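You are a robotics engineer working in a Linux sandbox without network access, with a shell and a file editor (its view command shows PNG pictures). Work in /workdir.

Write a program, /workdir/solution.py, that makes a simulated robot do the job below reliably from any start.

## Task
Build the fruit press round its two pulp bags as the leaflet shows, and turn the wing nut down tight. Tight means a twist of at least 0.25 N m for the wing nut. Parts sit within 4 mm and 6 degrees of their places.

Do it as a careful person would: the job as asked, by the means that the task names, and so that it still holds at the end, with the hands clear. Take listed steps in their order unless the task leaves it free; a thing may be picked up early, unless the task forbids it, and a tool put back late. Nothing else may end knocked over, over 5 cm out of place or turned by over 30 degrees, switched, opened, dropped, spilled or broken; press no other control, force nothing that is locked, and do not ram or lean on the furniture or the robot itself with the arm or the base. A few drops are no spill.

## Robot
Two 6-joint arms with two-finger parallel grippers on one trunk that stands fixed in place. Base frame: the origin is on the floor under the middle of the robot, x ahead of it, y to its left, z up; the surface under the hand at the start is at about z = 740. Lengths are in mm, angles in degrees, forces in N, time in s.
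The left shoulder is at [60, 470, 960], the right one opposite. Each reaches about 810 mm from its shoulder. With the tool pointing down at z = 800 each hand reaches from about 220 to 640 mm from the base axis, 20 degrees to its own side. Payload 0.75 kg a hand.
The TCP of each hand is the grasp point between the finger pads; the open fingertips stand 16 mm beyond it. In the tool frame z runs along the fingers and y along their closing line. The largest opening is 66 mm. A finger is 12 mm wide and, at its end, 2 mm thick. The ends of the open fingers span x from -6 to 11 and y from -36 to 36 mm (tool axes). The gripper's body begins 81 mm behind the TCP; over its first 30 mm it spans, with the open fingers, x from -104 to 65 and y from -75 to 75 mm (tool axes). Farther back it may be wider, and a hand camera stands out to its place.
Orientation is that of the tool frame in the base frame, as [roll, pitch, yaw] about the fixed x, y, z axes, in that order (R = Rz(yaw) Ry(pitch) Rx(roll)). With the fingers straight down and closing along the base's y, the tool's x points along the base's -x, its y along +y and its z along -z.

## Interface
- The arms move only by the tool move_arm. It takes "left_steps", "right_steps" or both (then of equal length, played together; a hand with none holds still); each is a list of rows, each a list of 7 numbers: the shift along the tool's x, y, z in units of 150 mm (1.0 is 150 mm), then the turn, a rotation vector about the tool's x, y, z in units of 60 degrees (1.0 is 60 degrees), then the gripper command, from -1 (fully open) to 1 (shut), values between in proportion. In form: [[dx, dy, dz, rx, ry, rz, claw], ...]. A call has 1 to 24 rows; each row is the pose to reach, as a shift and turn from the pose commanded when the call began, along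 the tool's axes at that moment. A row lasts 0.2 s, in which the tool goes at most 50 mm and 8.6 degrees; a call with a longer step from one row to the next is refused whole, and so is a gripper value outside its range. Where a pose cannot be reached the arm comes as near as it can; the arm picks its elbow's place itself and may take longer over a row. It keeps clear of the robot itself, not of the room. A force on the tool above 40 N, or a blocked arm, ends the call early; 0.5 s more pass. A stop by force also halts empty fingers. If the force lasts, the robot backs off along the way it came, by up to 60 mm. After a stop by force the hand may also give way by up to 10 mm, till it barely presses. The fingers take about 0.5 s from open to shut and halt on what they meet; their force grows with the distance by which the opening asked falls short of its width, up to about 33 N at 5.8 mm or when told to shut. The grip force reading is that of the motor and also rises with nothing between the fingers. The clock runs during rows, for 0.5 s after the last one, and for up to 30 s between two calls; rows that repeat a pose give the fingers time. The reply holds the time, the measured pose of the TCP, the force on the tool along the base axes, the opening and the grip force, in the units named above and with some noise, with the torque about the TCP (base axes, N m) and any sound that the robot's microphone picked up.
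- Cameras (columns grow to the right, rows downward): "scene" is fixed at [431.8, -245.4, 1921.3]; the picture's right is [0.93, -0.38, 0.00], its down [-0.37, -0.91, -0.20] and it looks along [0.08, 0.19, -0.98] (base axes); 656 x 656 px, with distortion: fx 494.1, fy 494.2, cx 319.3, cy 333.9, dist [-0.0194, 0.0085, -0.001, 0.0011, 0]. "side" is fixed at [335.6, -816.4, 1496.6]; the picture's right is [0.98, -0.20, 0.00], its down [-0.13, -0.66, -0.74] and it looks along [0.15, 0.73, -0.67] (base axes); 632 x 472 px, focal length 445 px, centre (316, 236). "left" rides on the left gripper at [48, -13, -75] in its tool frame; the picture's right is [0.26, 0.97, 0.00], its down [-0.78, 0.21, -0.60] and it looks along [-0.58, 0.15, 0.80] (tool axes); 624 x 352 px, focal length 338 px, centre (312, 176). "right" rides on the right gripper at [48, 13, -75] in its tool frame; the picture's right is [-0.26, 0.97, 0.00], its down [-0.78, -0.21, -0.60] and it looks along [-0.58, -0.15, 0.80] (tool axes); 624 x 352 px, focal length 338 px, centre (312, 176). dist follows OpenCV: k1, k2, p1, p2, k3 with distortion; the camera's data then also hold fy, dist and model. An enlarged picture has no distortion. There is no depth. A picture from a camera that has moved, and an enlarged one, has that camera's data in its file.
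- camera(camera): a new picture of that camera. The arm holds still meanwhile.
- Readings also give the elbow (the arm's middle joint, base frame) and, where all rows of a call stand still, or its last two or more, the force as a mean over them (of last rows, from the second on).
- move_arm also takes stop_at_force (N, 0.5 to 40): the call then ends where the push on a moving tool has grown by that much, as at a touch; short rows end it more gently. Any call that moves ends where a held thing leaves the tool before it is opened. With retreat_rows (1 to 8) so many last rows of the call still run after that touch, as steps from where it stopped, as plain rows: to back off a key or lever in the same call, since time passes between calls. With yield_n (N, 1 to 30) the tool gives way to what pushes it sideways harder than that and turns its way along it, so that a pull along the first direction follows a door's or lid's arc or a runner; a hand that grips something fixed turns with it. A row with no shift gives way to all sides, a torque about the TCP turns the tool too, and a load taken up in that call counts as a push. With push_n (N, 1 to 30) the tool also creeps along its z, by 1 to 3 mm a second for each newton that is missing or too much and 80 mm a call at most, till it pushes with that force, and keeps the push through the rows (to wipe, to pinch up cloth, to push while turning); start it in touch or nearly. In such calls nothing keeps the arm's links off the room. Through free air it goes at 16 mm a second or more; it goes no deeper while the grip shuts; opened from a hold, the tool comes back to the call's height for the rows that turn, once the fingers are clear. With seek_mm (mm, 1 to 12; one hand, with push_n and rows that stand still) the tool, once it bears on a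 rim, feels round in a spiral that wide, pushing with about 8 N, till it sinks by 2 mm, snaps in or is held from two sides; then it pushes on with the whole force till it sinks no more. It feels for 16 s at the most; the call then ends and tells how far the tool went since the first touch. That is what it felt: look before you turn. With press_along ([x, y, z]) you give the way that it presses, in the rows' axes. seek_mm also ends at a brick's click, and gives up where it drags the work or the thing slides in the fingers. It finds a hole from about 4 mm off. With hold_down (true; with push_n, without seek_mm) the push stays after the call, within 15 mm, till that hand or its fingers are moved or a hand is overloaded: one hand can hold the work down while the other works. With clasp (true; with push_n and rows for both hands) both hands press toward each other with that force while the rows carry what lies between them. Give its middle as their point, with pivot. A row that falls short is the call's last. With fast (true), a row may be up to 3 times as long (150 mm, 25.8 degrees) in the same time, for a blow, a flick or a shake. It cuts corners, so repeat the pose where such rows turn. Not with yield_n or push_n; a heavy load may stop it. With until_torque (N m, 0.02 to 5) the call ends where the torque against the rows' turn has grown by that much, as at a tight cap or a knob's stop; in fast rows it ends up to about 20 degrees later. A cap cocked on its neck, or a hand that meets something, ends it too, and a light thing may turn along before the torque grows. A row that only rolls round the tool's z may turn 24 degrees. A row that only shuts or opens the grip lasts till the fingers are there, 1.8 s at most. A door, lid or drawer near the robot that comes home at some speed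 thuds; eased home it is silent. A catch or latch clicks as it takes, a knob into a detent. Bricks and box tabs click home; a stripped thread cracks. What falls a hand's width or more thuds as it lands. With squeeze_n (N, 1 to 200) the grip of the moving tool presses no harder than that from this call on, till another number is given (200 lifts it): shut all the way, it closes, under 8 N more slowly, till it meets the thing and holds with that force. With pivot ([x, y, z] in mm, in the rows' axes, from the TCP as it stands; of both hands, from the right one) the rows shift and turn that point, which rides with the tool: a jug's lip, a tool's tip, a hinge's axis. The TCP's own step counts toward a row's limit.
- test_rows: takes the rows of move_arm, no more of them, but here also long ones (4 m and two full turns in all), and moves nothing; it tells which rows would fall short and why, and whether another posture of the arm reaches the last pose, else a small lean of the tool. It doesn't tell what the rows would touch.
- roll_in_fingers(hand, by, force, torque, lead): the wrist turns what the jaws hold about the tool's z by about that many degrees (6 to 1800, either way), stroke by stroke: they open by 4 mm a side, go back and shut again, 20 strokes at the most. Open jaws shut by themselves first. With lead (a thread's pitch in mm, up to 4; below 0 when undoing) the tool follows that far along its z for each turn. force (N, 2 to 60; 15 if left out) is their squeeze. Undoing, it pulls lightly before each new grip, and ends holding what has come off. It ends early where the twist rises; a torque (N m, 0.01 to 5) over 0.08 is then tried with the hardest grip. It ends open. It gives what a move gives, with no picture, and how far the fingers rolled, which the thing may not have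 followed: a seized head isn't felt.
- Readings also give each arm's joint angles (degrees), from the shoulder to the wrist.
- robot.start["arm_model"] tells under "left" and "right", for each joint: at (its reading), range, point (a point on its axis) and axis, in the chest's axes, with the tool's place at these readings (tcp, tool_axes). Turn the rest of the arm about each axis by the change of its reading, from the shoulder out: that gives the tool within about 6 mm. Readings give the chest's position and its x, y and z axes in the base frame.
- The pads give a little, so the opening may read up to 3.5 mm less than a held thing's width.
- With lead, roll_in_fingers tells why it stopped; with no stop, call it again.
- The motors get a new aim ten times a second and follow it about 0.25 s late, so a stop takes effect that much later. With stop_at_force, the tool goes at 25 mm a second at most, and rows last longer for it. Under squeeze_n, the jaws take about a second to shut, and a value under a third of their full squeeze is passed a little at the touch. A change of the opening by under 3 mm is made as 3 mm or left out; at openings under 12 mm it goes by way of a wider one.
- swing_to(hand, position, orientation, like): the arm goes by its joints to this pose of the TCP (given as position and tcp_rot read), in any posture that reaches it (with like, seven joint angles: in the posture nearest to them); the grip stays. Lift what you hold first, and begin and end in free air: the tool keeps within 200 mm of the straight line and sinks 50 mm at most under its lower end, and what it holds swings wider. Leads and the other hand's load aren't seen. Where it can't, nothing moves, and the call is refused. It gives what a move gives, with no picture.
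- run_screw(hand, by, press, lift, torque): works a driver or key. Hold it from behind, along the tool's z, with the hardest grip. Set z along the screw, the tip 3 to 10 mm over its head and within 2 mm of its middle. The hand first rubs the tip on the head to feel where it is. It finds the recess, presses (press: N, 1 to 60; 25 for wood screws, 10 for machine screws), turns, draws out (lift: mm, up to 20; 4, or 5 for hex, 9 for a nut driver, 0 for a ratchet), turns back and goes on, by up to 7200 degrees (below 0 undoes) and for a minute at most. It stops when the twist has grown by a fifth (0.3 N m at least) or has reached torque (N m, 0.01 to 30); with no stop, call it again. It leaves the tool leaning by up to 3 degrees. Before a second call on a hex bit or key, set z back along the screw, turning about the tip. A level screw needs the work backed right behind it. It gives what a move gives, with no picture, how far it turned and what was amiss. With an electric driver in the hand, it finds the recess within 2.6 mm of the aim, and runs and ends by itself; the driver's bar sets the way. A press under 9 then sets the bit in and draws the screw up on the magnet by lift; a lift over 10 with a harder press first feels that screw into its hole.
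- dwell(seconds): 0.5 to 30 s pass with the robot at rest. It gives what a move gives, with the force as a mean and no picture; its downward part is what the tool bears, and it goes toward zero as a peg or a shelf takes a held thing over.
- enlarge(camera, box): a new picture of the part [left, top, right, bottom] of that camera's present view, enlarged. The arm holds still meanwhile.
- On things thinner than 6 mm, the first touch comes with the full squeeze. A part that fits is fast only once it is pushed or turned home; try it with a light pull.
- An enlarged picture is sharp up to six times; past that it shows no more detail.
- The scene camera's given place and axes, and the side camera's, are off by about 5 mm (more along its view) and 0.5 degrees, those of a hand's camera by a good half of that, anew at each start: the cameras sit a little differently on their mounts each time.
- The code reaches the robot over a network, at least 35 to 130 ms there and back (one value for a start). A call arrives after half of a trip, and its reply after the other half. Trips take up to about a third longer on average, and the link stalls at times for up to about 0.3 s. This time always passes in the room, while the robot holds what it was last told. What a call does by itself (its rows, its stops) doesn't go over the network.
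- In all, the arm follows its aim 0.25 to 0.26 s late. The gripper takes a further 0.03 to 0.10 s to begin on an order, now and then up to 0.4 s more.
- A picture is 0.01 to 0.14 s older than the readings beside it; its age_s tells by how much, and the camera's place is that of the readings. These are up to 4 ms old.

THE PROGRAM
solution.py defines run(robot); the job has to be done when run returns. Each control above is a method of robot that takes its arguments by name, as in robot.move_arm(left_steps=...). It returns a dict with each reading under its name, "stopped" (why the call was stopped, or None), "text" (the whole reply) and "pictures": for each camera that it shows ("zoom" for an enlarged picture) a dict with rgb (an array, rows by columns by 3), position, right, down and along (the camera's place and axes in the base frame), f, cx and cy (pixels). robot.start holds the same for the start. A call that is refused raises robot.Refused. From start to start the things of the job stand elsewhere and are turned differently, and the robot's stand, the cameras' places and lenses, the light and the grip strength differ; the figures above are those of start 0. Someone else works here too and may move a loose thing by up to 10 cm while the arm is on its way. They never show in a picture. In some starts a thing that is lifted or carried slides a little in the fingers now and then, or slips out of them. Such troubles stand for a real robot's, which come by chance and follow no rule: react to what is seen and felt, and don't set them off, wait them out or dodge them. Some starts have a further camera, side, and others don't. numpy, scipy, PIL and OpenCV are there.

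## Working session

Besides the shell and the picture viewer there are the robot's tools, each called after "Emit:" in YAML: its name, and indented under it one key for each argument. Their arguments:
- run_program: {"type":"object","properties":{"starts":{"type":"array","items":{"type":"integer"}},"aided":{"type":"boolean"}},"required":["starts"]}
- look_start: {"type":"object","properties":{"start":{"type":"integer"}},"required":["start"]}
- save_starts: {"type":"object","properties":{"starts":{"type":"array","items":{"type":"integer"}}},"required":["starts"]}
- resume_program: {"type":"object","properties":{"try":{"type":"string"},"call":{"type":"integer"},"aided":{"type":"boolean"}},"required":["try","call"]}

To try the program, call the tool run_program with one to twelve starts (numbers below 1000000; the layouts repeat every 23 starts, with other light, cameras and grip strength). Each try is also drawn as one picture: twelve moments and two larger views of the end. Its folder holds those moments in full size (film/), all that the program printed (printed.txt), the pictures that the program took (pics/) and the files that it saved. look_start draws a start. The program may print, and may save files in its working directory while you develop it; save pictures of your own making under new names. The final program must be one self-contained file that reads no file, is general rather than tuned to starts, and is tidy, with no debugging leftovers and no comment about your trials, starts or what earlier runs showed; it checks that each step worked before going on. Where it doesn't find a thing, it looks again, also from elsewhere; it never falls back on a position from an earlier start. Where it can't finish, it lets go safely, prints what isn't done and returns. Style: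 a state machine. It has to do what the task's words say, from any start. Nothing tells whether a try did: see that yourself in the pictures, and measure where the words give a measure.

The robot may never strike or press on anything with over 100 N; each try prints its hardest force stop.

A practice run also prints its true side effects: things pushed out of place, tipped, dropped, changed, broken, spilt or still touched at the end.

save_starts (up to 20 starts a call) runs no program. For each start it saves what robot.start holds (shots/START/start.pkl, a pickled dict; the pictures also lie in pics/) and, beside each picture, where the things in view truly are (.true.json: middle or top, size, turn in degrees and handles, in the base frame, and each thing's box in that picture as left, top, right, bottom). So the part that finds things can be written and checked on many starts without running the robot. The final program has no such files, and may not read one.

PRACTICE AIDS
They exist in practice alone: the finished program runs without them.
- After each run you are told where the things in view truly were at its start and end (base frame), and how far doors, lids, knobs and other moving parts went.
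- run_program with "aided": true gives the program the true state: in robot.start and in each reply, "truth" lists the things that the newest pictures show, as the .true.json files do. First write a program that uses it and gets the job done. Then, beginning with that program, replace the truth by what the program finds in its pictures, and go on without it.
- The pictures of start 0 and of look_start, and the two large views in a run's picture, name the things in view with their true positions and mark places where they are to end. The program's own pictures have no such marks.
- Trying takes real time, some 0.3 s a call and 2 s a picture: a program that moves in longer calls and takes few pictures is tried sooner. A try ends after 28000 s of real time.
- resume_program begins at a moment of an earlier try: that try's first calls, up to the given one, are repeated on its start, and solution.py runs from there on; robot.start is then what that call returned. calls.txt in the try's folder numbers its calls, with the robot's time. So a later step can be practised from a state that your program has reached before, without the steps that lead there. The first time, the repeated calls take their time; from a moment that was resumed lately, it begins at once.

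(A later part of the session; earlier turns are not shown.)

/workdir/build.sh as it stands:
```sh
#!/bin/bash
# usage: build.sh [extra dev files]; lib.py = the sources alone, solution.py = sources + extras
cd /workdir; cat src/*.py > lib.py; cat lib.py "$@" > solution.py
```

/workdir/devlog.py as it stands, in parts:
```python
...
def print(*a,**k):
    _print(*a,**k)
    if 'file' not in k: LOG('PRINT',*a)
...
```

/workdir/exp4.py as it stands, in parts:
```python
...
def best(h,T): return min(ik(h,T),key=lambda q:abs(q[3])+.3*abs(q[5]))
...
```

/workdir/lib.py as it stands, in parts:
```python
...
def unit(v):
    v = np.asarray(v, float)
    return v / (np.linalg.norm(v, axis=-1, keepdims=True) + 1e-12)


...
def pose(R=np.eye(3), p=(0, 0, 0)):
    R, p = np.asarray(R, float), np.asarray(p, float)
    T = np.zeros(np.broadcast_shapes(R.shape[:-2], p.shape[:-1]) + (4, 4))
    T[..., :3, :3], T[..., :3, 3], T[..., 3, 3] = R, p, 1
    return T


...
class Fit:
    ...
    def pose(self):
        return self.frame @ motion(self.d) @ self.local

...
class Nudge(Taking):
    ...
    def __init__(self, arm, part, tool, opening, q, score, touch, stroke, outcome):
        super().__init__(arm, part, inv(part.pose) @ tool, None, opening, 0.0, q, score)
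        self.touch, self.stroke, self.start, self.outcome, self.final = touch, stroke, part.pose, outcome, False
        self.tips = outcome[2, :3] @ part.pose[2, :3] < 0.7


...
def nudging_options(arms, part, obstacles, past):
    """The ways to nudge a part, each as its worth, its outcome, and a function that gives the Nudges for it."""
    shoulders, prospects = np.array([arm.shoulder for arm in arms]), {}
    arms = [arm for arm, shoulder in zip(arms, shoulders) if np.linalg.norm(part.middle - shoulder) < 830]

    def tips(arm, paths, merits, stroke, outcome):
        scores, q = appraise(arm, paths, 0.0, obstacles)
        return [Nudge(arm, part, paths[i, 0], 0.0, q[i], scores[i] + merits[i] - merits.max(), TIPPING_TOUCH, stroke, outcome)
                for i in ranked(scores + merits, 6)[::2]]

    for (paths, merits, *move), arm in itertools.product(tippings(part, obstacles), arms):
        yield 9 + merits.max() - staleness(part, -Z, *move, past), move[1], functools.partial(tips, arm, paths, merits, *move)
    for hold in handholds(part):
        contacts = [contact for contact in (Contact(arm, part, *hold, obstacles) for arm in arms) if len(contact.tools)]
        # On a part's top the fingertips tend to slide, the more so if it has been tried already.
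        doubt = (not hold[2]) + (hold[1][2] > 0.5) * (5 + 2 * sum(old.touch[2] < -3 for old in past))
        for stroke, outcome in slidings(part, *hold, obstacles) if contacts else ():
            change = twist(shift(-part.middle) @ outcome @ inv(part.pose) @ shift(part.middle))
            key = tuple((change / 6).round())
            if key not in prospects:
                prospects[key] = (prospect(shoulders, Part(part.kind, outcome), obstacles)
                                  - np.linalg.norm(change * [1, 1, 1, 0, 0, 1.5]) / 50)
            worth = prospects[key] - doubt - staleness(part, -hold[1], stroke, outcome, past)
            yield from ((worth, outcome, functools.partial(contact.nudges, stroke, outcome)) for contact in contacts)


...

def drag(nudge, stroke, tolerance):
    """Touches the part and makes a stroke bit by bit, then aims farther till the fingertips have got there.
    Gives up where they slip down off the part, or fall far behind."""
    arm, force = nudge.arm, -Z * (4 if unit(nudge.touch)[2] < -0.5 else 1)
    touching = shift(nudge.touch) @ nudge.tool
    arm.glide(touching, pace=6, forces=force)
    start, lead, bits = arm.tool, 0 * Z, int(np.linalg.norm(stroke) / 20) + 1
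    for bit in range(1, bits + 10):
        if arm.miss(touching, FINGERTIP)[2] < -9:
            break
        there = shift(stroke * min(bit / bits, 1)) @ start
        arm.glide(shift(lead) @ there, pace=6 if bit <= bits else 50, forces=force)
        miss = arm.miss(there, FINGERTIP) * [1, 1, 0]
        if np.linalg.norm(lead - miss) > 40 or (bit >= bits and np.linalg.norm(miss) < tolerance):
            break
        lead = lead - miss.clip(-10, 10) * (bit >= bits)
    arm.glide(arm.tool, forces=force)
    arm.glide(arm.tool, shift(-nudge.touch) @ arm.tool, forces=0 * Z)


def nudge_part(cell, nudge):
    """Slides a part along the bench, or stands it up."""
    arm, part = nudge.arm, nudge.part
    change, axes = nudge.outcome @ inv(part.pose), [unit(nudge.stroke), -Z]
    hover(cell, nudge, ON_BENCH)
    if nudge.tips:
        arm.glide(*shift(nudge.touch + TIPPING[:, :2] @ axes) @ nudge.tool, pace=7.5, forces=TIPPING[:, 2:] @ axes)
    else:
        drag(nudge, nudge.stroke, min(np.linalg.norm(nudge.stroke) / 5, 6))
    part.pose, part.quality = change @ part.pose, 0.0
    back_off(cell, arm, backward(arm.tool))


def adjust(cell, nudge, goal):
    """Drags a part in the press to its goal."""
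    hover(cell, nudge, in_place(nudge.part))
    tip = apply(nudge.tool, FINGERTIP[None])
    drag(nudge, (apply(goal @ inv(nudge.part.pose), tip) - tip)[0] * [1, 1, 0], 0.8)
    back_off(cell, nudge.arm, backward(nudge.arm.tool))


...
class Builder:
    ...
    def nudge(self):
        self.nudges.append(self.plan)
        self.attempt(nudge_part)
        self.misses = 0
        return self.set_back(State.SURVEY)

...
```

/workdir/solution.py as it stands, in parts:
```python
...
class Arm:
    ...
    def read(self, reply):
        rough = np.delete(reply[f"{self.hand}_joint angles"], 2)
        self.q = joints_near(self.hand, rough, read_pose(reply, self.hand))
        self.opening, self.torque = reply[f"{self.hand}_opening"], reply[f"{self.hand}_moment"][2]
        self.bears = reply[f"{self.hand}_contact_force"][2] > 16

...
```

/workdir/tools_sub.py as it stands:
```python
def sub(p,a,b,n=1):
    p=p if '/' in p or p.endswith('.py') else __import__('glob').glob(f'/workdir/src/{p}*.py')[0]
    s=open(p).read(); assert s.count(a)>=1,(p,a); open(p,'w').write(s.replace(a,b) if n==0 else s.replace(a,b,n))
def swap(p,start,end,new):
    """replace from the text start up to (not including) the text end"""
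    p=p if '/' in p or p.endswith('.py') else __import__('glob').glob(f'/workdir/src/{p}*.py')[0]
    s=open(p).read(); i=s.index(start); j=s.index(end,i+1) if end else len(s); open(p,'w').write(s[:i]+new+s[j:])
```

Emit:
run_program:
  starts: [138,139,144,149]
  aided: true

```text
start 138: the program ran to its end; ended at 109 s after 73 calls; force stops 0; side effects: none; picture: runs/029_start138/film.png
truly, at the start (base frame, mm): spindle sleeve middle [355.0, -175.0, 792.0], turned -90.0 degrees; stave middle [629.0, 164.0, 757.0], turned -179.0 degrees; stave middle [310.0, 35.0, 812.0], turned -79.0 degrees; stave middle [580.0, 480.0, 745.0], turned -64.0 degrees; stave middle [464.0, 298.0, 757.0], turned -128.0 degrees; stave middle [334.0, -96.0, 757.0], turned 175.0 degrees; stave middle [645.0, 406.0, 752.0], turned -169.0 degrees; stave middle [528.0, 158.0, 781.0], turned 128.0 degrees; stave middle [440.0, 332.0, 767.0], turned 64.0 degrees; stave middle [444.0, 386.0, 757.0], turned 144.0 degrees; stave middle [542.0, 394.0, 757.0], turned -85.0 degrees; top hoop middle [362.0, 214.0, 761.0], turned 9.0 degrees; pulp bag middle [626.0, -212.0, 795.0], turned 55.0 degrees; half-round board middle [308.0, -404.0, 763.0], turned 39.0 degrees; press block middle [275.0, -220.0, 751.0], turned -74.0 degrees; pulp bag middle [590.0, -428.0, 795.0], turned -102.0 degrees
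truly, at the end (base frame, mm): spindle sleeve middle [355.0, -175.0, 792.0], turned -90.0 degrees; stave middle [629.0, 164.0, 757.0], turned -179.0 degrees; stave middle [310.0, 35.0, 812.0], turned -79.0 degrees; stave middle [593.0, 500.0, 745.0], turned 160.0 degrees; stave middle [464.0, 298.0, 757.0], turned -128.0 degrees; stave middle [334.0, -96.0, 757.0], turned 175.0 degrees; stave middle [645.0, 406.0, 752.0], turned -169.0 degrees; stave middle [528.0, 158.0, 781.0], turned 128.0 degrees; stave middle [440.0, 332.0, 767.0], turned 64.0 degrees; stave middle [444.0, 386.0, 757.0], turned 144.0 degrees; stave middle [542.0, 394.0, 757.0], turned -85.0 degrees; top hoop middle [362.0, 214.0, 761.0], turned 9.0 degrees; pulp bag middle [626.0, -212.0, 795.0], turned 55.0 degrees; half-round board middle [308.0, -404.0, 763.0], turned 39.0 degrees; press block middle [275.0, -220.0, 751.0], turned -74.0 degrees; pulp bag middle [590.0, -428.0, 795.0], turned -102.0 degrees
time 109 calls 73 pics 28 cpu 29

start 139: the program ran to its end; ended at 216 s after 150 calls; force stops 0; side effects: none; picture: runs/029_start139/film.png
truly, at the start (base frame, mm): spindle sleeve middle [405.0, -125.0, 792.0], turned -90.0 degrees; stave middle [633.0, 531.0, 745.0], turned -12.0 degrees; stave middle [419.0, 357.0, 812.0], turned -45.0 degrees; stave middle [637.0, 383.0, 802.0], turned 0.0 degrees; stave middle [381.0, 76.0, 757.0], turned 46.0 degrees; stave middle [490.0, 400.0, 767.0], turned -177.0 degrees; stave middle [681.0, 326.0, 757.0], turned 178.0 degrees; stave middle [679.0, 174.0, 757.0], turned -166.0 degrees; stave middle [379.0, 348.0, 757.0], turned -21.0 degrees; stave middle [585.0, 431.0, 757.0], turned 174.0 degrees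; stave middle [496.0, 429.0, 757.0], turned 2.0 degrees; top hoop middle [444.0, 234.0, 761.0], turned -179.0 degrees; pulp bag middle [677.0, -175.0, 795.0], turned 139.0 degrees; half-round board middle [560.0, -165.0, 763.0], turned -90.0 degrees; press block middle [694.0, -264.0, 762.0], turned -159.0 degrees; pulp bag middle [540.0, -446.0, 760.0], turned -134.0 degrees
truly, at the end (base frame, mm): spindle sleeve middle [405.0, -125.0, 792.0], turned -90.0 degrees; stave middle [615.0, 527.0, 745.0], turned 49.0 degrees; stave middle [419.0, 357.0, 812.0], turned -45.0 degrees; stave middle [638.0, 384.0, 802.0], turned 0.0 degrees; stave middle [381.0, 76.0, 757.0], turned 46.0 degrees; stave middle [491.0, 400.0, 767.0], turned -177.0 degrees; stave middle [681.0, 326.0, 757.0], turned 178.0 degrees; stave middle [679.0, 174.0, 757.0], turned -166.0 degrees; stave middle [379.0, 348.0, 757.0], turned -21.0 degrees; stave middle [628.0, 437.0, 757.0], turned 91.0 degrees; stave middle [496.0, 429.0, 757.0], turned 2.0 degrees; top hoop middle [444.0, 234.0, 761.0], turned -179.0 degrees; pulp bag middle [677.0, -175.0, 795.0], turned 139.0 degrees; half-round board middle [560.0, -165.0, 763.0], turned -90.0 degrees; press block middle [694.0, -264.0, 762.0], turned -159.0 degrees; pulp bag middle [540.0, -446.0, 760.0], turned -134.0 degrees
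time 216 calls 150 pics 48 cpu 40

start 144: the program ran to its end; ended at 124 s after 88 calls; force stops 0; side effects: none; picture: runs/029_start144/film.png
truly, at the start (base frame, mm): spindle sleeve middle [355.0, -175.0, 792.0], turned -90.0 degrees; stave middle [397.0, 127.0, 812.0], turned -51.0 degrees; stave middle [455.0, 110.0, 757.0], turned 170.0 degrees; stave middle [516.0, 403.0, 757.0], turned -109.0 degrees; stave middle [496.0, 234.0, 812.0], turned 24.0 degrees; stave middle [340.0, 22.0, 757.0], turned 37.0 degrees; stave middle [626.0, 111.0, 812.0], turned 85.0 degrees; stave middle [513.0, 180.0, 812.0], turned 90.0 degrees; stave middle [315.0, 106.0, 757.0], turned -14.0 degrees; stave middle [454.0, 379.0, 757.0], turned -130.0 degrees; stave middle [714.0, 390.0, 745.0], turned -47.0 degrees; top hoop middle [395.0, 230.0, 761.0], turned -90.0 degrees; pulp bag middle [595.0, -215.0, 795.0], turned -90.0 degrees; half-round board middle [510.0, -215.0, 763.0], turned -90.0 degrees; press block middle [367.0, -235.0, 764.0], turned -11.0 degrees; pulp bag middle [607.0, -378.0, 795.0], turned 49.0 degrees
truly, at the end (base frame, mm): spindle sleeve middle [355.0, -175.0, 792.0], turned -90.0 degrees; stave middle [397.0, 127.0, 812.0], turned -51.0 degrees; stave middle [455.0, 110.0, 757.0], turned 170.0 degrees; stave middle [516.0, 403.0, 757.0], turned -109.0 degrees; stave middle [496.0, 234.0, 812.0], turned 24.0 degrees; stave middle [340.0, 22.0, 757.0], turned 37.0 degrees; stave middle [626.0, 111.0, 812.0], turned 85.0 degrees; stave middle [513.0, 180.0, 812.0], turned 90.0 degrees; stave middle [312.0, 142.0, 757.0], turned -12.0 degrees; stave middle [454.0, 379.0, 757.0], turned -130.0 degrees; stave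 middle [714.0, 390.0, 745.0], turned -47.0 degrees; top hoop middle [395.0, 230.0, 761.0], turned -90.0 degrees; pulp bag middle [595.0, -215.0, 795.0], turned -90.0 degrees; half-round board middle [510.0, -215.0, 763.0], turned -90.0 degrees; press block middle [367.0, -235.0, 764.0], turned -11.0 degrees; pulp bag middle [607.0, -378.0, 795.0], turned 49.0 degrees
time 124 calls 88 pics 32 cpu 24

start 149: the program ran to its end; ended at 274 s after 192 calls; force stops 0; side effects: none; picture: runs/029_start149/film.png
truly, at the start (base frame, mm): spindle sleeve middle [355.0, -175.0, 792.0], turned -90.0 degrees; stave middle [611.0, 269.0, 812.0], turned -81.0 degrees; stave middle [369.0, 340.0, 757.0], turned 171.0 degrees; stave middle [359.0, -17.0, 757.0], turned 167.0 degrees; stave middle [420.0, 118.0, 757.0], turned 171.0 degrees; stave middle [521.0, 356.0, 812.0], turned 19.0 degrees; stave middle [432.0, 345.0, 812.0], turned 114.0 degrees; stave middle [658.0, 330.0, 765.0], turned 180.0 degrees; stave middle [558.0, 356.0, 767.0], turned 180.0 degrees; stave middle [627.0, 383.0, 759.0], turned -180.0 degrees; stave middle [486.0, 405.0, 757.0], turned -100.0 degrees; top hoop middle [395.0, 230.0, 761.0], turned -90.0 degrees; pulp bag middle [553.0, -204.0, 795.0], turned 122.0 degrees; half-round board middle [516.0, -464.0, 760.0], turned -8.0 degrees; press block middle [408.0, -177.0, 764.0], turned -66.0 degrees; pulp bag middle [587.0, -352.0, 795.0], turned -87.0 degrees
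truly, at the end (base frame, mm): spindle sleeve middle [355.0, -175.0, 792.0], turned -90.0 degrees; stave middle [611.0, 269.0, 812.0], turned -81.0 degrees; stave middle [369.0, 340.0, 757.0], turned 171.0 degrees; stave middle [359.0, -17.0, 757.0], turned 167.0 degrees; stave middle [428.0, 126.0, 757.0], turned 171.0 degrees; stave middle [521.0, 356.0, 812.0], turned 19.0 degrees; stave middle [432.0, 345.0, 812.0], turned 114.0 degrees; stave middle [659.0, 330.0, 765.0], turned 180.0 degrees; stave middle [558.0, 356.0, 767.0], turned 180.0 degrees; stave middle [628.0, 384.0, 758.0], turned -180.0 degrees; stave middle [486.0, 405.0, 757.0], turned -100.0 degrees; top hoop middle [395.0, 230.0, 761.0], turned -90.0 degrees; pulp bag middle [553.0, -204.0, 795.0], turned 122.0 degrees; half-round board middle [516.0, -464.0, 760.0], turned -8.0 degrees; press block middle [408.0, -177.0, 764.0], turned -66.0 degrees; pulp bag middle [587.0, -352.0, 795.0], turned -87.0 degrees
time 274 calls 192 pics 60 cpu 44
```

```bash
cd /workdir; for s in 138 139 144 149; do echo == $s; grep "DRAG\|TROUBLE\|STAVES" runs/029_start$s/log.txt | cut -d' ' -f2,4- | cut -c1-150; grep -c NONE runs/029_start$s/log.txt; done
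```

```text
== 138
c58 STAVES [array([ 60., 500., 745.]), array([ 22., 415., 757.])]
c73 DRAG press 4.0 pace 6 dirz -0.97 fwd 0.09 xw -0.32 along 1.00 z 747 finger 23.7 part 23.0 share 0.97
39
== 139
c58 STAVES [array([ 64., 502., 745.]), array([ 15., 401., 757.])]
c76 DRAG press 4.0 pace 6 dirz -0.70 fwd 0.56 xw -0.69 along 0.90 z 734 finger 21.9 part -14.4 share -0.66
c91 DRAG press 4.0 pace 2 dirz -0.98 fwd 0.18 xw -0.95 along 0.99 z 758 finger 38.1 part 4.0 share 0.11
c107 DRAG press 1.5 pace 14 dirz -0.98 fwd 0.17 xw -0.94 along 0.99 z 757 finger 38.7 part 29.0 share 0.75
c121 DRAG press 8.0 pace 2 dirz -0.98 fwd 0.19 xw -0.09 along 0.99 z 758 finger 36.4 part 6.0 share 0.16
c135 DRAG press 1.5 pace 14 dirz -0.93 fwd -0.21 xw -0.81 along 0.98 z 757 finger 38.8 part 24.0 share 0.62
c150 DRAG press 8.0 pace 14 dirz -0.98 fwd 0.14 xw 0.68 along 0.99 z 759 finger 35.8 part 27.0 share 0.75
34
== 144
c58 STAVES [array([-206.,  126.,  757.]), array([-65., 130., 757.])]
c73 DRAG press 8.0 pace 2 dirz -0.98 fwd -0.14 xw 0.81 along 0.50 z 758 finger 46.7 part 9.0 share 0.19
c88 DRAG press 1.5 pace 14 dirz -0.97 fwd -0.24 xw 0.76 along 0.41 z 756 finger 38.1 part 27.0 share 0.71
38
== 149
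c58 STAVES [array([-34., 426., 757.]), array([-101.,  138.,  757.])]
c75 DRAG press 12.0 pace 2 dirz -0.97 fwd -0.02 xw 0.17 along 0.99 z 758 finger 15.5 part 3.0 share 0.19
c90 DRAG press 12.0 pace 2 dirz -0.98 fwd 0.04 xw -0.18 along 0.99 z 758 finger 5.1 part 1.8 share 0.36
c104 DRAG press 12.0 pace 2 dirz -0.98 fwd 0.02 xw -0.16 along 0.99 z 758 finger 6.4 part 3.5 share 0.54
c119 DRAG press 4.0 pace 14 dirz -0.98 fwd -0.04 xw 0.17 along 0.99 z 758 finger 37.4 part 22.2 share 0.59
c133 DRAG press 12.0 pace 2 dirz -0.98 fwd 0.00 xw 0.16 along 0.98 z 758 finger 15.6 part 3.8 share 0.25
c147 DRAG press 8.0 pace 2 dirz -0.98 fwd 0.04 xw -0.14 along 0.99 z 758 finger 10.8 part 3.2 share 0.30
c161 DRAG press 8.0 pace 14 dirz -0.98 fwd -0.03 xw 0.17 along 0.98 z 758 finger 16.7 part 2.8 share 0.17
c177 DRAG press 1.5 pace 2 dirz -0.92 fwd 0.04 xw -0.17 along 0.98 z 758 finger 36.8 part 6.4 share 0.17
c192 DRAG press 4.0 pace 14 dirz -0.98 fwd 0.02 xw -0.19 along 0.98 z 759 finger 32.8 part 16.4 share 0.50
31
```

```bash
cd /workdir; cat > tmp/ed.py <<'E'
from tools_sub import *
sub('52','(5 + 2 * sum(old.touch[2] < -3 for old in past))','(3 + 2 * sum(old.on_top for old in past))')
sub('52','''        self.tips = outcome[2, :3] @ part.pose[2, :3] < 0.7
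''','''        self.on_top, self.tips = unit(touch)[2] < -0.5, outcome[2, :3] @ part.pose[2, :3] < 0.7
''')
sub('70','''def drag(nudge, stroke, tolerance):
    """Touches the part and makes a stroke bit by bit, then aims farther till the fingertips have got there.
    Gives up where they slip down off the part, or fall far behind."""
    arm, force = nudge.arm, -Z * (4 if unit(nudge.touch)[2] < -0.5 else 1)
''','''def drag(nudge, stroke, tolerance, press, pace):
    """Touches the part and makes a stroke bit by bit, pressing down, then aims farther till the fingertips have
    got there. Gives up where they slip down off the part, or fall far behind."""
    arm, force = nudge.arm, -press * Z
''')
sub('70','pace=6 if bit <= bits else 50, forces=force)','pace=pace if bit <= bits else 50, forces=force)')
sub('70','''    """Slides a part along the bench, or stands it up."""''','''    """Slides a part along the bench, or stands it up. By its top, a part follows a light, quick stroke best."""''')
sub('70','''        drag(nudge, nudge.stroke, min(np.linalg.norm(nudge.stroke) / 5, 6))
''','''        drag(nudge, nudge.stroke, min(np.linalg.norm(nudge.stroke) / 5, 6), *((2.4, 25) if nudge.on_top else (1, 6)))
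''')
sub('70','''[0] * [1, 1, 0], 0.8)''','''[0] * [1, 1, 0], 0.8, 4, 6)''')
E
PYTHONPATH=. python tmp/ed.py; ./build.sh; timeout 560 ./py mock.py 9 13 | tail -12 | cut -c1-250; cat mock.py | head -60
```

```text
9: sim 1346s pics 427 calls 1151 cpu 68 | The press is built and the wing nut is tight.
13: sim 1168s pics 407 calls 1035 cpu 62 | CHOOSE: no stave is in view | EXAMINE: the bag does not show clearly in the hand | The press is built and the wing nut is tight.
"""Kinematic mock: perfect arms, no pictures. usage: ./py mock.py layouts..."""
import sys, os, pickle, time, traceback, numpy as np, dev
import warnings; warnings.simplefilter('ignore')
def one(l):
    os.makedirs(f'/workdir/tmp/mock{l}',exist_ok=True); os.chdir(f'/workdir/tmp/mock{l}')
    G={'__name__':'sol'}; exec(compile(open('/workdir/lib.py').read()+open('/workdir/devlog.py').read(),'sol.py','exec'),G)
    class S: pass
    s=S(); s.__dict__=G; K={k.name:k for k in s.KINDS}
    o=pickle.load(open('/workdir/tmp/data.pkl','rb'))[l]
    class Robot:
        class Refused(Exception): pass
        def __init__(r):
            r.start=dev.start(l); r.t=0; r.q={h:np.delete(r.start[h+'_joint angles'],2).astype(float) for h in s.HANDS}; r.open={h:66. for h in s.HANDS}; r.b=None; r.gripped={}
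        def reply(r):
            d=dict(time=r.t,stopped=None,text='')
            for h in s.HANDS:
                T=s.forward(h,r.q[h]); d.update({h+'_position':T[:3,3],h+'_tcp_rot':s.Rotation.from_matrix(T[:3,:3]).as_euler('xyz',degrees=True),h+'_joint angles':np.insert(r.q[h],2,0),h+'_opening':r.open[h],h+'_contact_force':[0,0,0],h+'_moment':[0,0,0],h+'_finger_force':0})
            return d
        def swing_to(r,hand,position,orientation,like): r.q[hand]=np.delete(like,2); r.t+=2.5; return r.reply()
        def dwell(r,seconds): r.t+=seconds; return r.reply()
        def move_arm(r,**k):
            for h in s.HANDS:
                if h+'_steps' in k:
                    rows=np.array(k[h+'_steps']); T=s.forward(h,r.q[h]); prev=T; assert len(rows)<=24
                    for row in rows:
                        N=T@s.motion(row[:6]*[150,150,150,60,60,60]); d=s.twist(s.inv(prev)@N); prev=N
                        if np.linalg.norm(d[:3])>50 or np.linalg.norm(d[3:])>8.6: raise r.Refused(f'step {d}')
                        r.q[h]=s.joints_near(h,r.q[h],N)
                    r.open[h]=max(33*(1-rows[-1,6]),r.gripped.get(h,0)); r.t+=.5+.2*len(rows)
            return r.reply()
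        def camera(r,camera):
            a=[a for a in r.b.cell.arms if a.hand==camera][0]; T=s.forward(camera,r.q[camera])@a.calibration.given_mount
            return dict(pictures={camera:dict(rgb=np.zeros((352,624,3),np.uint8),position=T[:3,3],right=T[:3,0],down=T[:3,1],along=T[:3,2],f=338,cx=312,cy=176)})
        def enlarge(r,camera,box): return dict(pictures=dict(zoom=dict(rgb=np.zeros((64,64,3),np.uint8),f=338,cx=32,cy=32)))
    r=Robot(); b=r.b=s.Builder(s.Spy(r)); c=b.cell
    def find_press():
        for a in c.arms: a.swing(s.PARKED); a.calibration.base=o['hands'][a.hand][2].base
        c.scene=o['scene']; c.stands=s.RACK_SOLID+s.FURNITURE+s.TRUNK.at(a.calibration.base)
    def survey(*a):
        for a in c.arms: c.park(a)
        if not c.loose and len(c.built)==1:
            c.loose=[s.Part(K[n],T,q) for n,T,q in pickle.load(open(f'/workdir/tmp/parts{l}.pkl','rb')) if q>.5]
            for p in c.loose: p.pose=s.shift(max(0,-s.GROUND.distance(p.points,5).min()-1)*s.Z)@p.pose
    c.press_zoom=lambda *a:c.zoom(890*s.Z,140); c.find_press,c.survey=find_press,survey; c.measure=lambda part,*a,**k:s.Part(part.kind,part.pose,.8); G['locate_camera']=lambda *a:None
    s.Slack.strain=lambda self,q,f:0*q; s.Slack.lag=lambda self,q,ch:0*q; s.Slack.learn=lambda *a:None
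    take=G['take']
    def take2(cell,taking,*a):
        r.gripped[taking.arm.hand]=taking.width; return take(cell,taking,*a)
    G['take']=take2
    rec=b.recover; skipped=[]
    look=G['look_at_nut']
    def look2(cell,t):
        n=cell.built[-1]; t=min(t,(n.middle[2]-s.SEAT)*200); n.pose=s.shift(-t/200*s.Z)@n.pose; return look(cell,t)
    G['look_at_nut']=look2
    tw=G['twist_nut']
    def tw2(cell,*a):
        r.gripped.update(left=0,right=0); sj=s.Arm.set_jaws
        def jaws(a,o): r.gripped[a.hand]=34*(o==0); sj(a,o)
        s.Arm.set_jaws=jaws
        try: return tw(cell,*a)
```

```bash
cd /workdir && cp -r src tmp/src_v10 && cat tmp/m_exp.py && cat build.sh && wc -l src/*.py && cat devlog.py | head -150
```

```text
def main(b):
    D.cap=2400
    b.run()
#!/bin/bash
# usage: build.sh [extra dev files]; lib.py = the sources alone, solution.py = sources + extras
cd /workdir; cat src/*.py > lib.py; cat lib.py "$@" > solution.py
   296 src/10_geometry.py
    22 src/20_kit.py
   151 src/25_parts.py
   347 src/30_vision.py
   199 src/35_finder.py
   208 src/40_arm_model.py
   259 src/45_arm.py
   441 src/50_planner.py
   228 src/52_nudging.py
    19 src/55_leaflet.py
   197 src/60_cell.py
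   345 src/70_skills.py
   157 src/75_nut.py
   229 src/80_machine.py
  3098 total


# ======================================================================== development only
import pickle, time, os, traceback, sys
np.set_printoptions(precision=1, suppress=True, linewidth=250)
class D: move={}; cap=1e9; log=None; pics=0; time=0; calls=0; servo=[]; n=0; fits=[]; robot=None; states={}; real={}
def LOG(*a):
    if D.log is None: D.log=open('log.txt','w',buffering=1)
    print(f'{D.time:.0f}s c{D.calls} u{time.process_time():.0f}',*a,file=D.log)
class Spy:
    def __init__(s,r): s.r=r; s.start=r.start; s.Refused=r.Refused
    def __getattr__(s,name):
        f=getattr(s.r,name)
        def g(**k):
            if D.time>D.cap: raise Enough()
            t0=time.time()
            try: r=f(**k)
            except s.Refused as e: LOG('REFUSED',name,e); raise
            if name=='swing_to': LOG('  swing_to',np.round(k['like']),r[k['hand']+'_joint angles'])
            D.calls+=1; D.real[name]=D.real.get(name,0)+time.time()-t0; D.time=r.get('time',D.time); D.reply=r
            if name in('camera','enlarge'):
                D.pics+=1
                for p in r['pictures'].values(): p['index']=D.pics
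            else: D.move=r
            for w in ('short','reach','itself','near as','cannot','could not'):
                if name in('move_arm','swing_to') and w in r.get('text','') and not r.get('stopped'): LOG('TEXT',r['text'][max(0,r['text'].index(w)-80):r['text'].index(w)+120].replace('\n',' ')); break
            if r.get('stopped'): LOG('STOPPED',name,r['stopped'],[(r.get(h+'_moment'),r.get(h+'_contact_force')) for h in HANDS])
            return r
        return g
def wrap(owner,name,after=None,before=None):
    f=owner[name] if isinstance(owner,dict) else getattr(owner,name)
    def g(*a,**k):
        b=before(*a,**k) if before else None
        r=f(*a,**k)
        try:
            if after: after(r,b,*a,**k)
        except Exception: LOG('LOGGING',traceback.format_exc()[-300:])
        return r
    if isinstance(owner,dict): owner[name]=g
    else: setattr(owner,name,g)
_of=View.of.__func__
def _of2(cls,picture,*a,**k):
    v=_of(cls,picture,*a,**k); v.index=picture.get('index'); return v
View.of=classmethod(_of2)
def tile(view,part,guess,cover,size=300):
    d=np.linalg.norm(part.middle-view.eye); radius=np.linalg.norm(part.kind.corners,axis=1).max()+18
    k=max(size/(2*radius*view.focal/d),size/view.size[0]); c=np.clip(view.project(part.middle),np.minimum(size/2/k,view.size/2),np.maximum(view.size-size/2/k,view.size/2))
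    M=np.array([[k,0,size/2-k*c[0]],[0,k,size/2-k*c[1]]])
    im=cv2.warpAffine((255*(np.clip(view.image[...,::-1]-12,0,255)/255)**.75).astype(np.uint8),M,(size,size))
    e=part.kind.edges.at(part.pose); L=D.cell.built[0].edges
    for e,col,cv in ((e,(0,255,0),cover+part.kind.core.at(part.pose)),(L,(255,128,0),cover.grown(-1)+part.solids)):
        e=e[view.shown(e,cv)]
        for a,b in zip(view.project(e.points-.4*e.halves),view.project(e.points+.4*e.halves)):
            cv2.line(im,tuple(((M@[*a,1])*16).astype(int).tolist()),tuple(((M@[*b,1])*16).astype(int).tolist()),col,1,cv2.LINE_AA,4)
    cv2.putText(im,f'{D.n}/{getattr(view,"index","")} q{part.quality:.2f}',(3,14),0,.45,(255,255,255),1)
    return im
def _measured(r,b,cell,part,views,frame,sigmas,wide,cover,others=()):
    D.cell=cell; D.n+=1; who=sys._getframe(2).f_code.co_name
    LOG(f'  fit{D.n} {who} {part.kind.name} q{r.quality:.2f} views',[getattr(v,'index',None) for v in views],'d',twist(inv(frame)@r.pose@inv(part.pose)@frame),'at',r.middle)
    os.makedirs('fits',exist_ok=True)
    if views: cv2.imwrite(f'fits/{D.n:03d}.jpg',np.hstack([tile(v,r,part,cover) for v in views]),[1,88])
    D.fits.append(dict(n=D.n,who=who,kind=part.kind.name,guess=part.pose,pose=r.pose,q=r.quality,frame=frame,sigmas=sigmas,wide=wide,cover=(cover.planes.astype(np.float32),cover.corners.astype(np.float32)) if who!='close_in' else None,built=[(p.kind.name,p.pose) for p in cell.built],
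        views=[dict(index=getattr(v,'index',None),T=v.T,doubt=v.doubt,q=getattr(v,'q',None),opening=getattr(v,'opening',None),cover=(v.cover.planes.astype(np.float32),v.cover.corners.astype(np.float32))) for v in views],arms=[(a.q,a.opening,a.tool) for a in cell.arms]))
wrap(Cell,'measure',_measured)
_refine=locate_camera
def _located(r,T0,view,*a):
    LOG(f'    cam {getattr(view,"index","top")}',*((f'q{r.quality:.2f} n{r.count}',r.d[:3],r.d[3:].round(2).tolist()) if r else ['none']))
wrap(globals(),'locate_camera',_located)
def _zoomed(r,T0,cell,*a):
    if np.abs(T0-cell.press).max()>1e-6: LOG('    PRESS MOVED to',twist(cell.press)[[0,1,5]])
wrap(Cell,'press_zoom',_zoomed,lambda cell,*a:cell.press.copy())
_solve=Fit.solve
def _solve2(f,*a,**k):
    r=_solve(f,*a,**k)
    if f.edges is BASE.edges: LOG(f'    pan q{f.quality:.2f} n{f.count}',f.d[[0,1,5]])
    return r
Fit.solve=_solve2
def _glided(r,q0,arm,*tools,**k):
    want=arm.joints(tools[-1],arm.q); aim=joints_near(arm.hand,arm.q,arm.aim)
    D.servo.append(dict(hand=arm.hand,q0=q0,want=want,aim=aim,q=arm.q,weight=arm.slack.weight,kind=arm.load and arm.load.kind.name,free=k.get('free',True),legs=len(tools),time=D.time,state=arm.slack.state.copy(),force=D.move[arm.hand+'_contact_force'],op='glide'))
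    foot=PAD if not arm.load else apply(arm.load.pose,arm.load.kind.corners)[np.argsort(apply(arm.held.pose,arm.load.kind.corners)[:,2])[:len(arm.load.kind.corners)//2]].mean(0)
    LOG(f'  glide {arm.hand[0]}{"" if k.get("free",True) else "*"} {np.linalg.norm(arm.tool[:3,3]-arm.calibration.tool(q0)[:3,3]):.0f}mm miss',arm.miss(tools[-1],foot),'F',np.round(D.move[arm.hand+'_contact_force']),*(['M',D.move[arm.hand+'_moment']] if sys._getframe(2).f_code.co_name=='wring' else []),f'open {arm.opening}')
wrap(Arm,'glide',_glided,lambda arm,*a,**k:arm.q.copy())
def _swung(r,q0,arm,*stops):
    q=stops[-1]
    D.servo.append(dict(hand=arm.hand,q0=q0,want=q,aim=joints_near(arm.hand,arm.q,arm.aim),q=arm.q,weight=arm.slack.weight,kind=arm.load and arm.load.kind.name,free=True,time=D.time,op='swing'))
    LOG(f'  swing {arm.hand[0]}',q.round().astype(int),len(stops),'err',arm.q-q)
wrap(Arm,'swing',_swung,lambda arm,*a:arm.q.copy())
wrap(Arm,'set_jaws',lambda r,b,arm,o,*a,**k:LOG(f'  jaws {arm.hand[0]} {o:.0f} -> {arm.opening} force',D.move.get(arm.hand+'_finger_force')))
def _surveyed(r,b,cell,*a):
    LOG('survey',' '.join(f'{p.kind.name[:3]}{p.middle.round().astype(int).tolist()}q{p.quality*100:.0f}'.replace(', ',',') for p in cell.loose))
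    for a in cell.arms: LOG('cal',a.hand,a.calibration.values[6:12],a.calibration.values[16:])
wrap(Cell,'survey',_surveyed)
def _finder(r,b,f,top,views,parts):
    D.finder=f
wrap(Finder,'__init__',_finder)
def _top(r,b,cell,*a):
    f=D.finder; im=(255*(np.clip(f.top.image[...,::-1]-12,0,255)/255)**.8).astype(np.uint8)
    for p in f.parts:
        e=p.kind.edges.at(p.pose); e=e[f.top.shown(e,p.kind.core.at(p.pose))]
        cv2.polylines(im,f.top.project(e.points[:,None]+e.halves[:,None]*[[.5],[-.5]]).round().astype(np.int32),False,(0,255,0),1)
    cv2.imwrite(f'survey{D.pics}.jpg',cv2.rotate(im,cv2.ROTATE_90_COUNTERCLOCKWISE))
    pickle.dump(dict(scene=cell.scene,pics=D.pics,built=[(p.kind.name,p.pose) for p in cell.built],loose=[(p.kind.name,p.pose,p.quality) for p in cell.loose],views=[dict(index=v.index,T=v.T,doubt=v.doubt,cover=(v.cover.planes,v.cover.corners)) for v in f.views[1:]]),open(f'survey{D.pics}.pkl','wb')); D.finder=None
wrap(Cell,'survey',_top)
wrap(globals(),'look_at_nut',lambda r,b,cell,t:LOG(f'NUT asked {t:.0f} went {r:.0f} z {cell.built[-1].middle[2]:.2f} yaw {azimuth(cell.built[-1].pose[:,0]):.0f} gap {thread_left(cell):.2f}'))
wrap(globals(),'plan_twisting',lambda r,b,*a:LOG('TWIST',r[0].hand,'dir',r[1][:3,2],'x',r[1][:3,0],'q',r[2].q[0].round(),'angle',r[3]))
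wrap(globals(),'plan_cranking',lambda r,b,*a:LOG('CRANK',r[0].hand,r[1],r[2].round()))
wrap(globals(),'twist_nut',lambda r,b,*a:LOG('TWISTED nut %.0f snug %s tight %s'%r))
def _seated(r,T0,arm,T):
    who=sys._getframe(2).f_code.co_name
    if who=='examine': LOG('  EXAMINED moved',twist(shift(-PAD)@arm.load.pose@inv(T0)@shift(PAD)),'pad',apply(inv(arm.load.pose),PAD[None])[0])
wrap(globals(),'seat',_seated,lambda arm,T:arm.load.pose.copy())
def _examined(r,b,cell,arm):
    D.n+=1; os.makedirs('fits',exist_ok=True); cv2.imwrite(f'fits/{D.n:03d}.jpg',np.hstack([tile(v,arm.held,arm.held,Solids()) for v in D.lv[-4:]]),[1,88]); LOG(f'  fit{D.n} examine')
D.lv=[]
wrap(globals(),'load_views',lambda r,b,*a:setattr(D,'lv',D.lv[-2:]+r))
wrap(globals(),'examine',_examined)
wrap(globals(),'inspect',lambda r,b,cell,part:LOG('  MISFIT',r.kind.name,np.round(misfit(r,part.pose),2).tolist(),twist(shift(-part.middle)@r.pose@pose(part.pose[:3,:3].T))))
class Enough(BaseException): pass
def describe(p):
    if isinstance(p,tuple): return 'pass '+describe(p[1])
    if isinstance(p,Nudge): return f'nudge {"TIP " if p.tips else "top " if p.touch[2]<-3 else "side "}{p.part.kind.name}{p.part.middle.round()} {p.arm.hand} tip{apply(p.tool,FINGERTIP[None])[0].round()} dir{p.tool[:3,2].round(2).tolist()} stroke{p.stroke.round()} to{p.outcome[:3,3].round()} score {p.score:.1f}'
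    if isinstance(p,Taking): return f'take {p.part.kind.name}{p.part.middle.round()} {p.arm.hand} w{p.width:.0f} pad{apply(p.grasp,PAD[None])[0].round()} dir{p.tool[:3,2].round(2).tolist()} q{p.q.round()} way{p.way.shifts[1].round()} then {p.taker and p.taker.hand} score {p.score:.1f} skew {np.linalg.norm(twist(inv(p.grasp)@p.approach)[3:]):.0f}{"L"*int(p.leaning)}'
    if isinstance(p,Putting): return f'put {p.goal[:3,3].round()} drop {p.drop} q{p.way_in.q[0].round()} in{p.way_in.shifts.round().tolist()} back{p.way_back.shifts[1].round()} score {p.score:.1f}'
    return str(p)
def snapshot(b):
    c=b.cell; P=lambda ps:[(p.kind.name,p.pose,p.quality) for p in ps]
    return dict(calls=D.calls,left=len(b.jobs),loose=P(c.loose),built=P(c.built),scene=c.scene,close_up=c.close_up,whole={k:(v[:,:,:0] if k=='rgb' else v) for k,v in c.robot.start['pictures']['scene'].items()},
        arms=[dict(aim=a.aim,q=a.q,claw=a.claw,opening=a.opening,width=a.width,cal=dict(a.calibration.__dict__),slack={k:np.copy(v) for k,v in a.slack.__dict__.items() if k!='hand'},load=a.load and P([a.load])[0]) for a in c.arms])
for _s in State:
    if _s is not State.END:
        def _before(b,_s=_s):
            D.cell=b.cell; LOG(_s.name,b.jobs and b.job.kind.name,describe(b.plan) if _s.name in('PICK','HAND_OVER','PUT','NUDGE','ADJUST') else '')
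            if b.cell.scene is not None: D.states[D.calls,_s.name]=snapshot(b)
        def _state(b,f=getattr(Builder,_s.name.lower()),before=_before):
            try: before(b)
            except Exception: LOG('LOGGING',traceback.format_exc()[-300:])
            try: return f(b)
            except Trouble as e:
                if 'sent' in str(e) or 'reach' in str(e): LOG('  q',[a.q.round() for a in b.cell.arms],[f.name for f in traceback.extract_tb(e.__traceback__)])
                raise
            except Exception: LOG(traceback.format_exc()); raise
        setattr(Builder,_s.name.lower(),_state)
_print=print
def print(*a,**k):
    _print(*a,**k)
    if 'file' not in k: LOG('PRINT',*a)
def main(builder): builder.run()
def resume_from(robot): return None
def run(robot):
```

```bash
cd /workdir && cat src/75_nut.py && sed -i 's/2400/3000/' tmp/m_exp.py && ./build.sh devlog.py tmp/m_exp.py && python -c "import ast;ast.parse(open('solution.py').read())" && python -c "
used=set(list(range(28))+[29,30]+list(range(32,41))+[42,44]+list(range(46,52))+[55,56,60,61,72,73,98,99,100,101,103,104,105,108,110,111,112,114,115,116,119,120,123,128,129,130,132,133,134,137,138,139,144,149,157,180,203,226,249,272])
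print([(s,s%23) for s in range(276,299)])"
```

```text
# ---------------------------------------------------------------- turning the wing nut

CRANK_RADIUS, CRANK_HEIGHT = 36.0, 11.5
# The height of the nut's middle at the end of the thread, and how much thread one stroke of cranking may need.
SEAT, STROKE = 976.35, 1.45
# The twist asked for (N m), with a margin over what counts as tight, and the most that friction adds to its reading.
TIGHT, FRICTION = 0.4, 0.35
# How far the hand twists at a time; near the end of the thread less, so as not to turn the whole press.
LONG_TWIST, SHORT_TWIST = 70.0, 40.0
# Having slid round the hub by this angle, the jaws bear on the wings.
ON_WINGS = 20.0


def look_at_nut(cell, turned):
    """Measures the nut, which should have gone clockwise by an angle; gives the angle that it went."""
    nut = cell.built[-1]
    before = inv(cell.press) @ nut.pose
    nut.pose = nut.pose @ turn(Z, -turned)
    views = cell.press_views()
    seen = cell.measure(nut, views, shift(nut.middle), (0.7, 0.7, 1.2, 0.5, 0.5, 8), (1, 1, 2, 0.5, 0.5, 45),
                        bodies(cell.built[:-1]))
    if seen.quality < CLEAR_FIT:
        raise Trouble("the nut does not show clearly")
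    nut.pose = seen.pose
    went = azimuth(before[:, 0]) - azimuth((inv(cell.press) @ nut.pose)[:, 0])
    return turned + (went - turned + 90) % 180 - 90


def crank_path(arm, nut, pitch, flip, swing):
    """Tool poses by which the shut fingers push a wing from the arm's side of the spindle to the far side,
    swinging round with it by up to an angle; gives them with the angle that the nut turns."""
    home, end = azimuth(arm.shoulder - nut.middle), -110 - 0.8 * swing
    wing = (azimuth(nut.pose[:, 0]) - home - end - 25) % 180 + end + 25
    angles = np.append(np.linspace(wing + 38, end, 12), end + 18)
    tips = nut.middle + CRANK_RADIUS * heading(home + angles) + CRANK_HEIGHT * Z
    tools = shift(tips) @ pointing(home + np.interp(angles, (end, end + 205), (-swing, 30)), pitch, flip) @ shift(-PAD - Z)
    return np.array([shift(38 * Z) @ tools[0], *tools, shift(38 * Z) @ tools[-1]]), wing - end + 15


def longest_stroke(arm, middle, style):
    return crank_path(arm, Part(NUT, shift(middle) @ turn(Z, azimuth(arm.shoulder - middle) + 94 - 0.8 * style[2])), *style)[0]


def plan_cranking(cell):
    """The arm and style for cranking, with the readings at the end of a stroke."""
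    styles = list(itertools.product((0, 10, 20, 30), (0, 180), (50, 35, 20)))
    options, middle = [], cell.built[-1].middle - 14 * Z
    for arm in cell.arms:
        paths = np.array([longest_stroke(arm, middle, style)[::-1] for style in styles])
        scores, q = appraise(arm, paths, 0.0, cell.obstacles(cell.built[-1]))
        options += [(scores[i] + styles[i][2] / 15, arm, styles[i], q[i]) for i in ranked(scores, 6)]
    if not options:
        raise Trouble("no hand can crank the nut")
    return max(options, key=lambda option: option[0])[1:]


def thread_left(cell):
    """How far the nut can still go down."""
    plate, nut = cell.built[-2:]
    return nut.middle[2] - max(SEAT, plate.middle[2] + 19)


def watch_nut(cell, arm, sweep, at):
    """Brings the other arm's camera to the nut, out of the way of an arm's postures sweep; at is the
    posture in which the arm will be for the pictures."""
    cell.watch(cell.other(arm), cell.built[-1].edges.points[::3], bodies(cell.built[:-1]) + arm.solids(at),
               Solids.union(arm.solids(q) for q in sweep))


def crank_nut(cell):
    """Spins the nut down with a fingertip, half a turn a stroke, as long as it follows freely."""
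    arm, style, q = plan_cranking(cell)
    nut = cell.built[-1]
    sweep = arm.follow(longest_stroke(arm, nut.middle, style)[::-2], q)
    arm.set_jaws(0)
    cell.travel(arm, sweep[0], sweep)
    watch_nut(cell, arm, sweep, sweep[0])
    look_at_nut(cell, 0)
    for _ in range(16):
        if thread_left(cell) <= STROKE:
            break
        path, angle = crank_path(arm, nut, *style)
        arm.glide(path[0], pace=25, spin=7)
        arm.glide(*path[1:], spin=7, free=False)
        if look_at_nut(cell, angle) < max(angle - 45, 10):
            break


def plan_twisting(cell):
    """The best arm and grasp to twist the nut by its hub, with the way in and the angle that the hand can go.
    Jaws that come askew toward the wings get to bear on them sooner."""
    nut, options = cell.built[-1], []
    styles = np.array(list(itertools.product((0, 180), (0, 12, -12), (0, 10, 20, 35, 50), (0, 180), (0, 4))))
    side, askew, pitch, flip, height = styles.T
    grasps = shift(np.outer(height, Z)) @ pointing(side + askew, pitch, flip) @ shift(-PAD)
    longest = LONG_TWIST if thread_left(cell) > 0.4 else SHORT_TWIST
    for arm, angle in itertools.product(cell.arms, np.arange(longest, 19, -10)):
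        tools = nut.pose @ turn(Z, np.linspace(0, -angle, 7)) @ grasps[:, None]
        scores, q = appraise(arm, tools, 44.0, cell.obstacles(nut))
        scores += angle / 8 - 4 * (angle - askew < SHORT_TWIST) - 0.1 * np.abs(askew)
        options += [(scores[i], arm, tools[i], q[i], angle) for i in ranked(scores, 2)]
    for _, arm, tools, q, angle in sorted(options, key=lambda option: -option[0]):
        way = way_out(arm, tools[0], q, 44.0, cell.obstacles(), [Z])
        if way:
            return arm, inv(nut.pose) @ tools[0], way, angle
    raise Trouble("no hand can grip the nut")


def wring(cell, arm, tools, watched):
    """Takes the hand that grips the nut through tool poses; tells whether the nut held out before the last.
    The watched poses come one by one, so as to stop when the press begins to turn along."""
    press = cell.press
    try:
        arm.glide(tools[0], spin=2, free=False)
        arm.glide(*tools[~watched][1:], spin=6, free=False, until_torque=TIGHT)
        for tool in tools[watched]:
            arm.glide(tool, free=False)
            cell.press_zoom(Solids.union(each.solids() for each in cell.arms).grown(2))
            if arm.torque > TIGHT + FRICTION or gone(press, cell.press) > 1.5:
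                return True
    except Stopped as stop:
        return "torque" in str(stop)
    return False


def twist_nut(cell, snug):
    """Grips the nut's hub and twists it as far as the hand can go; with care, if the nut is snug.
    Gives the angle that the nut went, and whether it is now snug and tight. It is snug when, at the end of
    its thread, the jaws slide on the hub, and tight when it holds out against jaws that bear on its wings."""
    arm, grasp, way, angle = plan_twisting(cell)
    nut, angles = cell.built[-1], np.arange(4, angle + 0.1, 1.2 if snug else (angle - 4) / 22)
    turns, to_wings = turn(Z, -angles), ON_WINGS + azimuth(grasp[:3, 1]) % 180 - 90
    arm.set_jaws(44)
    sweep = [*arm.follow(nut.pose @ turns[::4] @ grasp, way.q[0]), *way.q]
    cell.travel(arm, way.q[-1], sweep)
    watch_nut(cell, arm, sweep, way.q[1])
    arm.glide(shift(way.shifts[0]) @ nut.pose @ grasp)
    look_at_nut(cell, 0)
    start = shift(nut.middle) @ turn(Z, azimuth(nut.pose[:, 0]))
    arm.settle(shift(way.shifts[0]) @ start @ grasp, PAD, 3.0, 3, 1.0)
    arm.glide(start @ grasp, pace=10)
    arm.settle(start @ grasp, PAD, 1.2)
    arm.set_jaws(0)
    if abs(arm.opening - 34) > 6:
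        raise Trouble("the hand did not get hold of the nut")
    gripped = arm.tool
    resisted = wring(cell, arm, start @ turns @ inv(start) @ gripped, snug & (angles > to_wings))
    turned = -twist(arm.tool @ inv(gripped))[5]
    if resisted or snug or arm.opening > 35:
        arm.glide(start @ turn(Z, 4) @ inv(start) @ arm.tool, free=False)
    arm.set_jaws(max(arm.opening, 34) + 12)
    back_off(cell, arm, [Z])
    went = look_at_nut(cell, turned)
    snug = thread_left(cell) < 1 and (resisted or turned - went > 5)
    return went, snug, snug and turned - went > to_wings + (0 if resisted else 10)
[(276, 0), (277, 1), (278, 2), (279, 3), (280, 4), (281, 5), (282, 6), (283, 7), (284, 8), (285, 9), (286, 10), (287, 11), (288, 12), (289, 13), (290, 14), (291, 15), (292, 16), (293, 17), (294, 18), (295, 19), (296, 20), (297, 21), (298, 22)]
```

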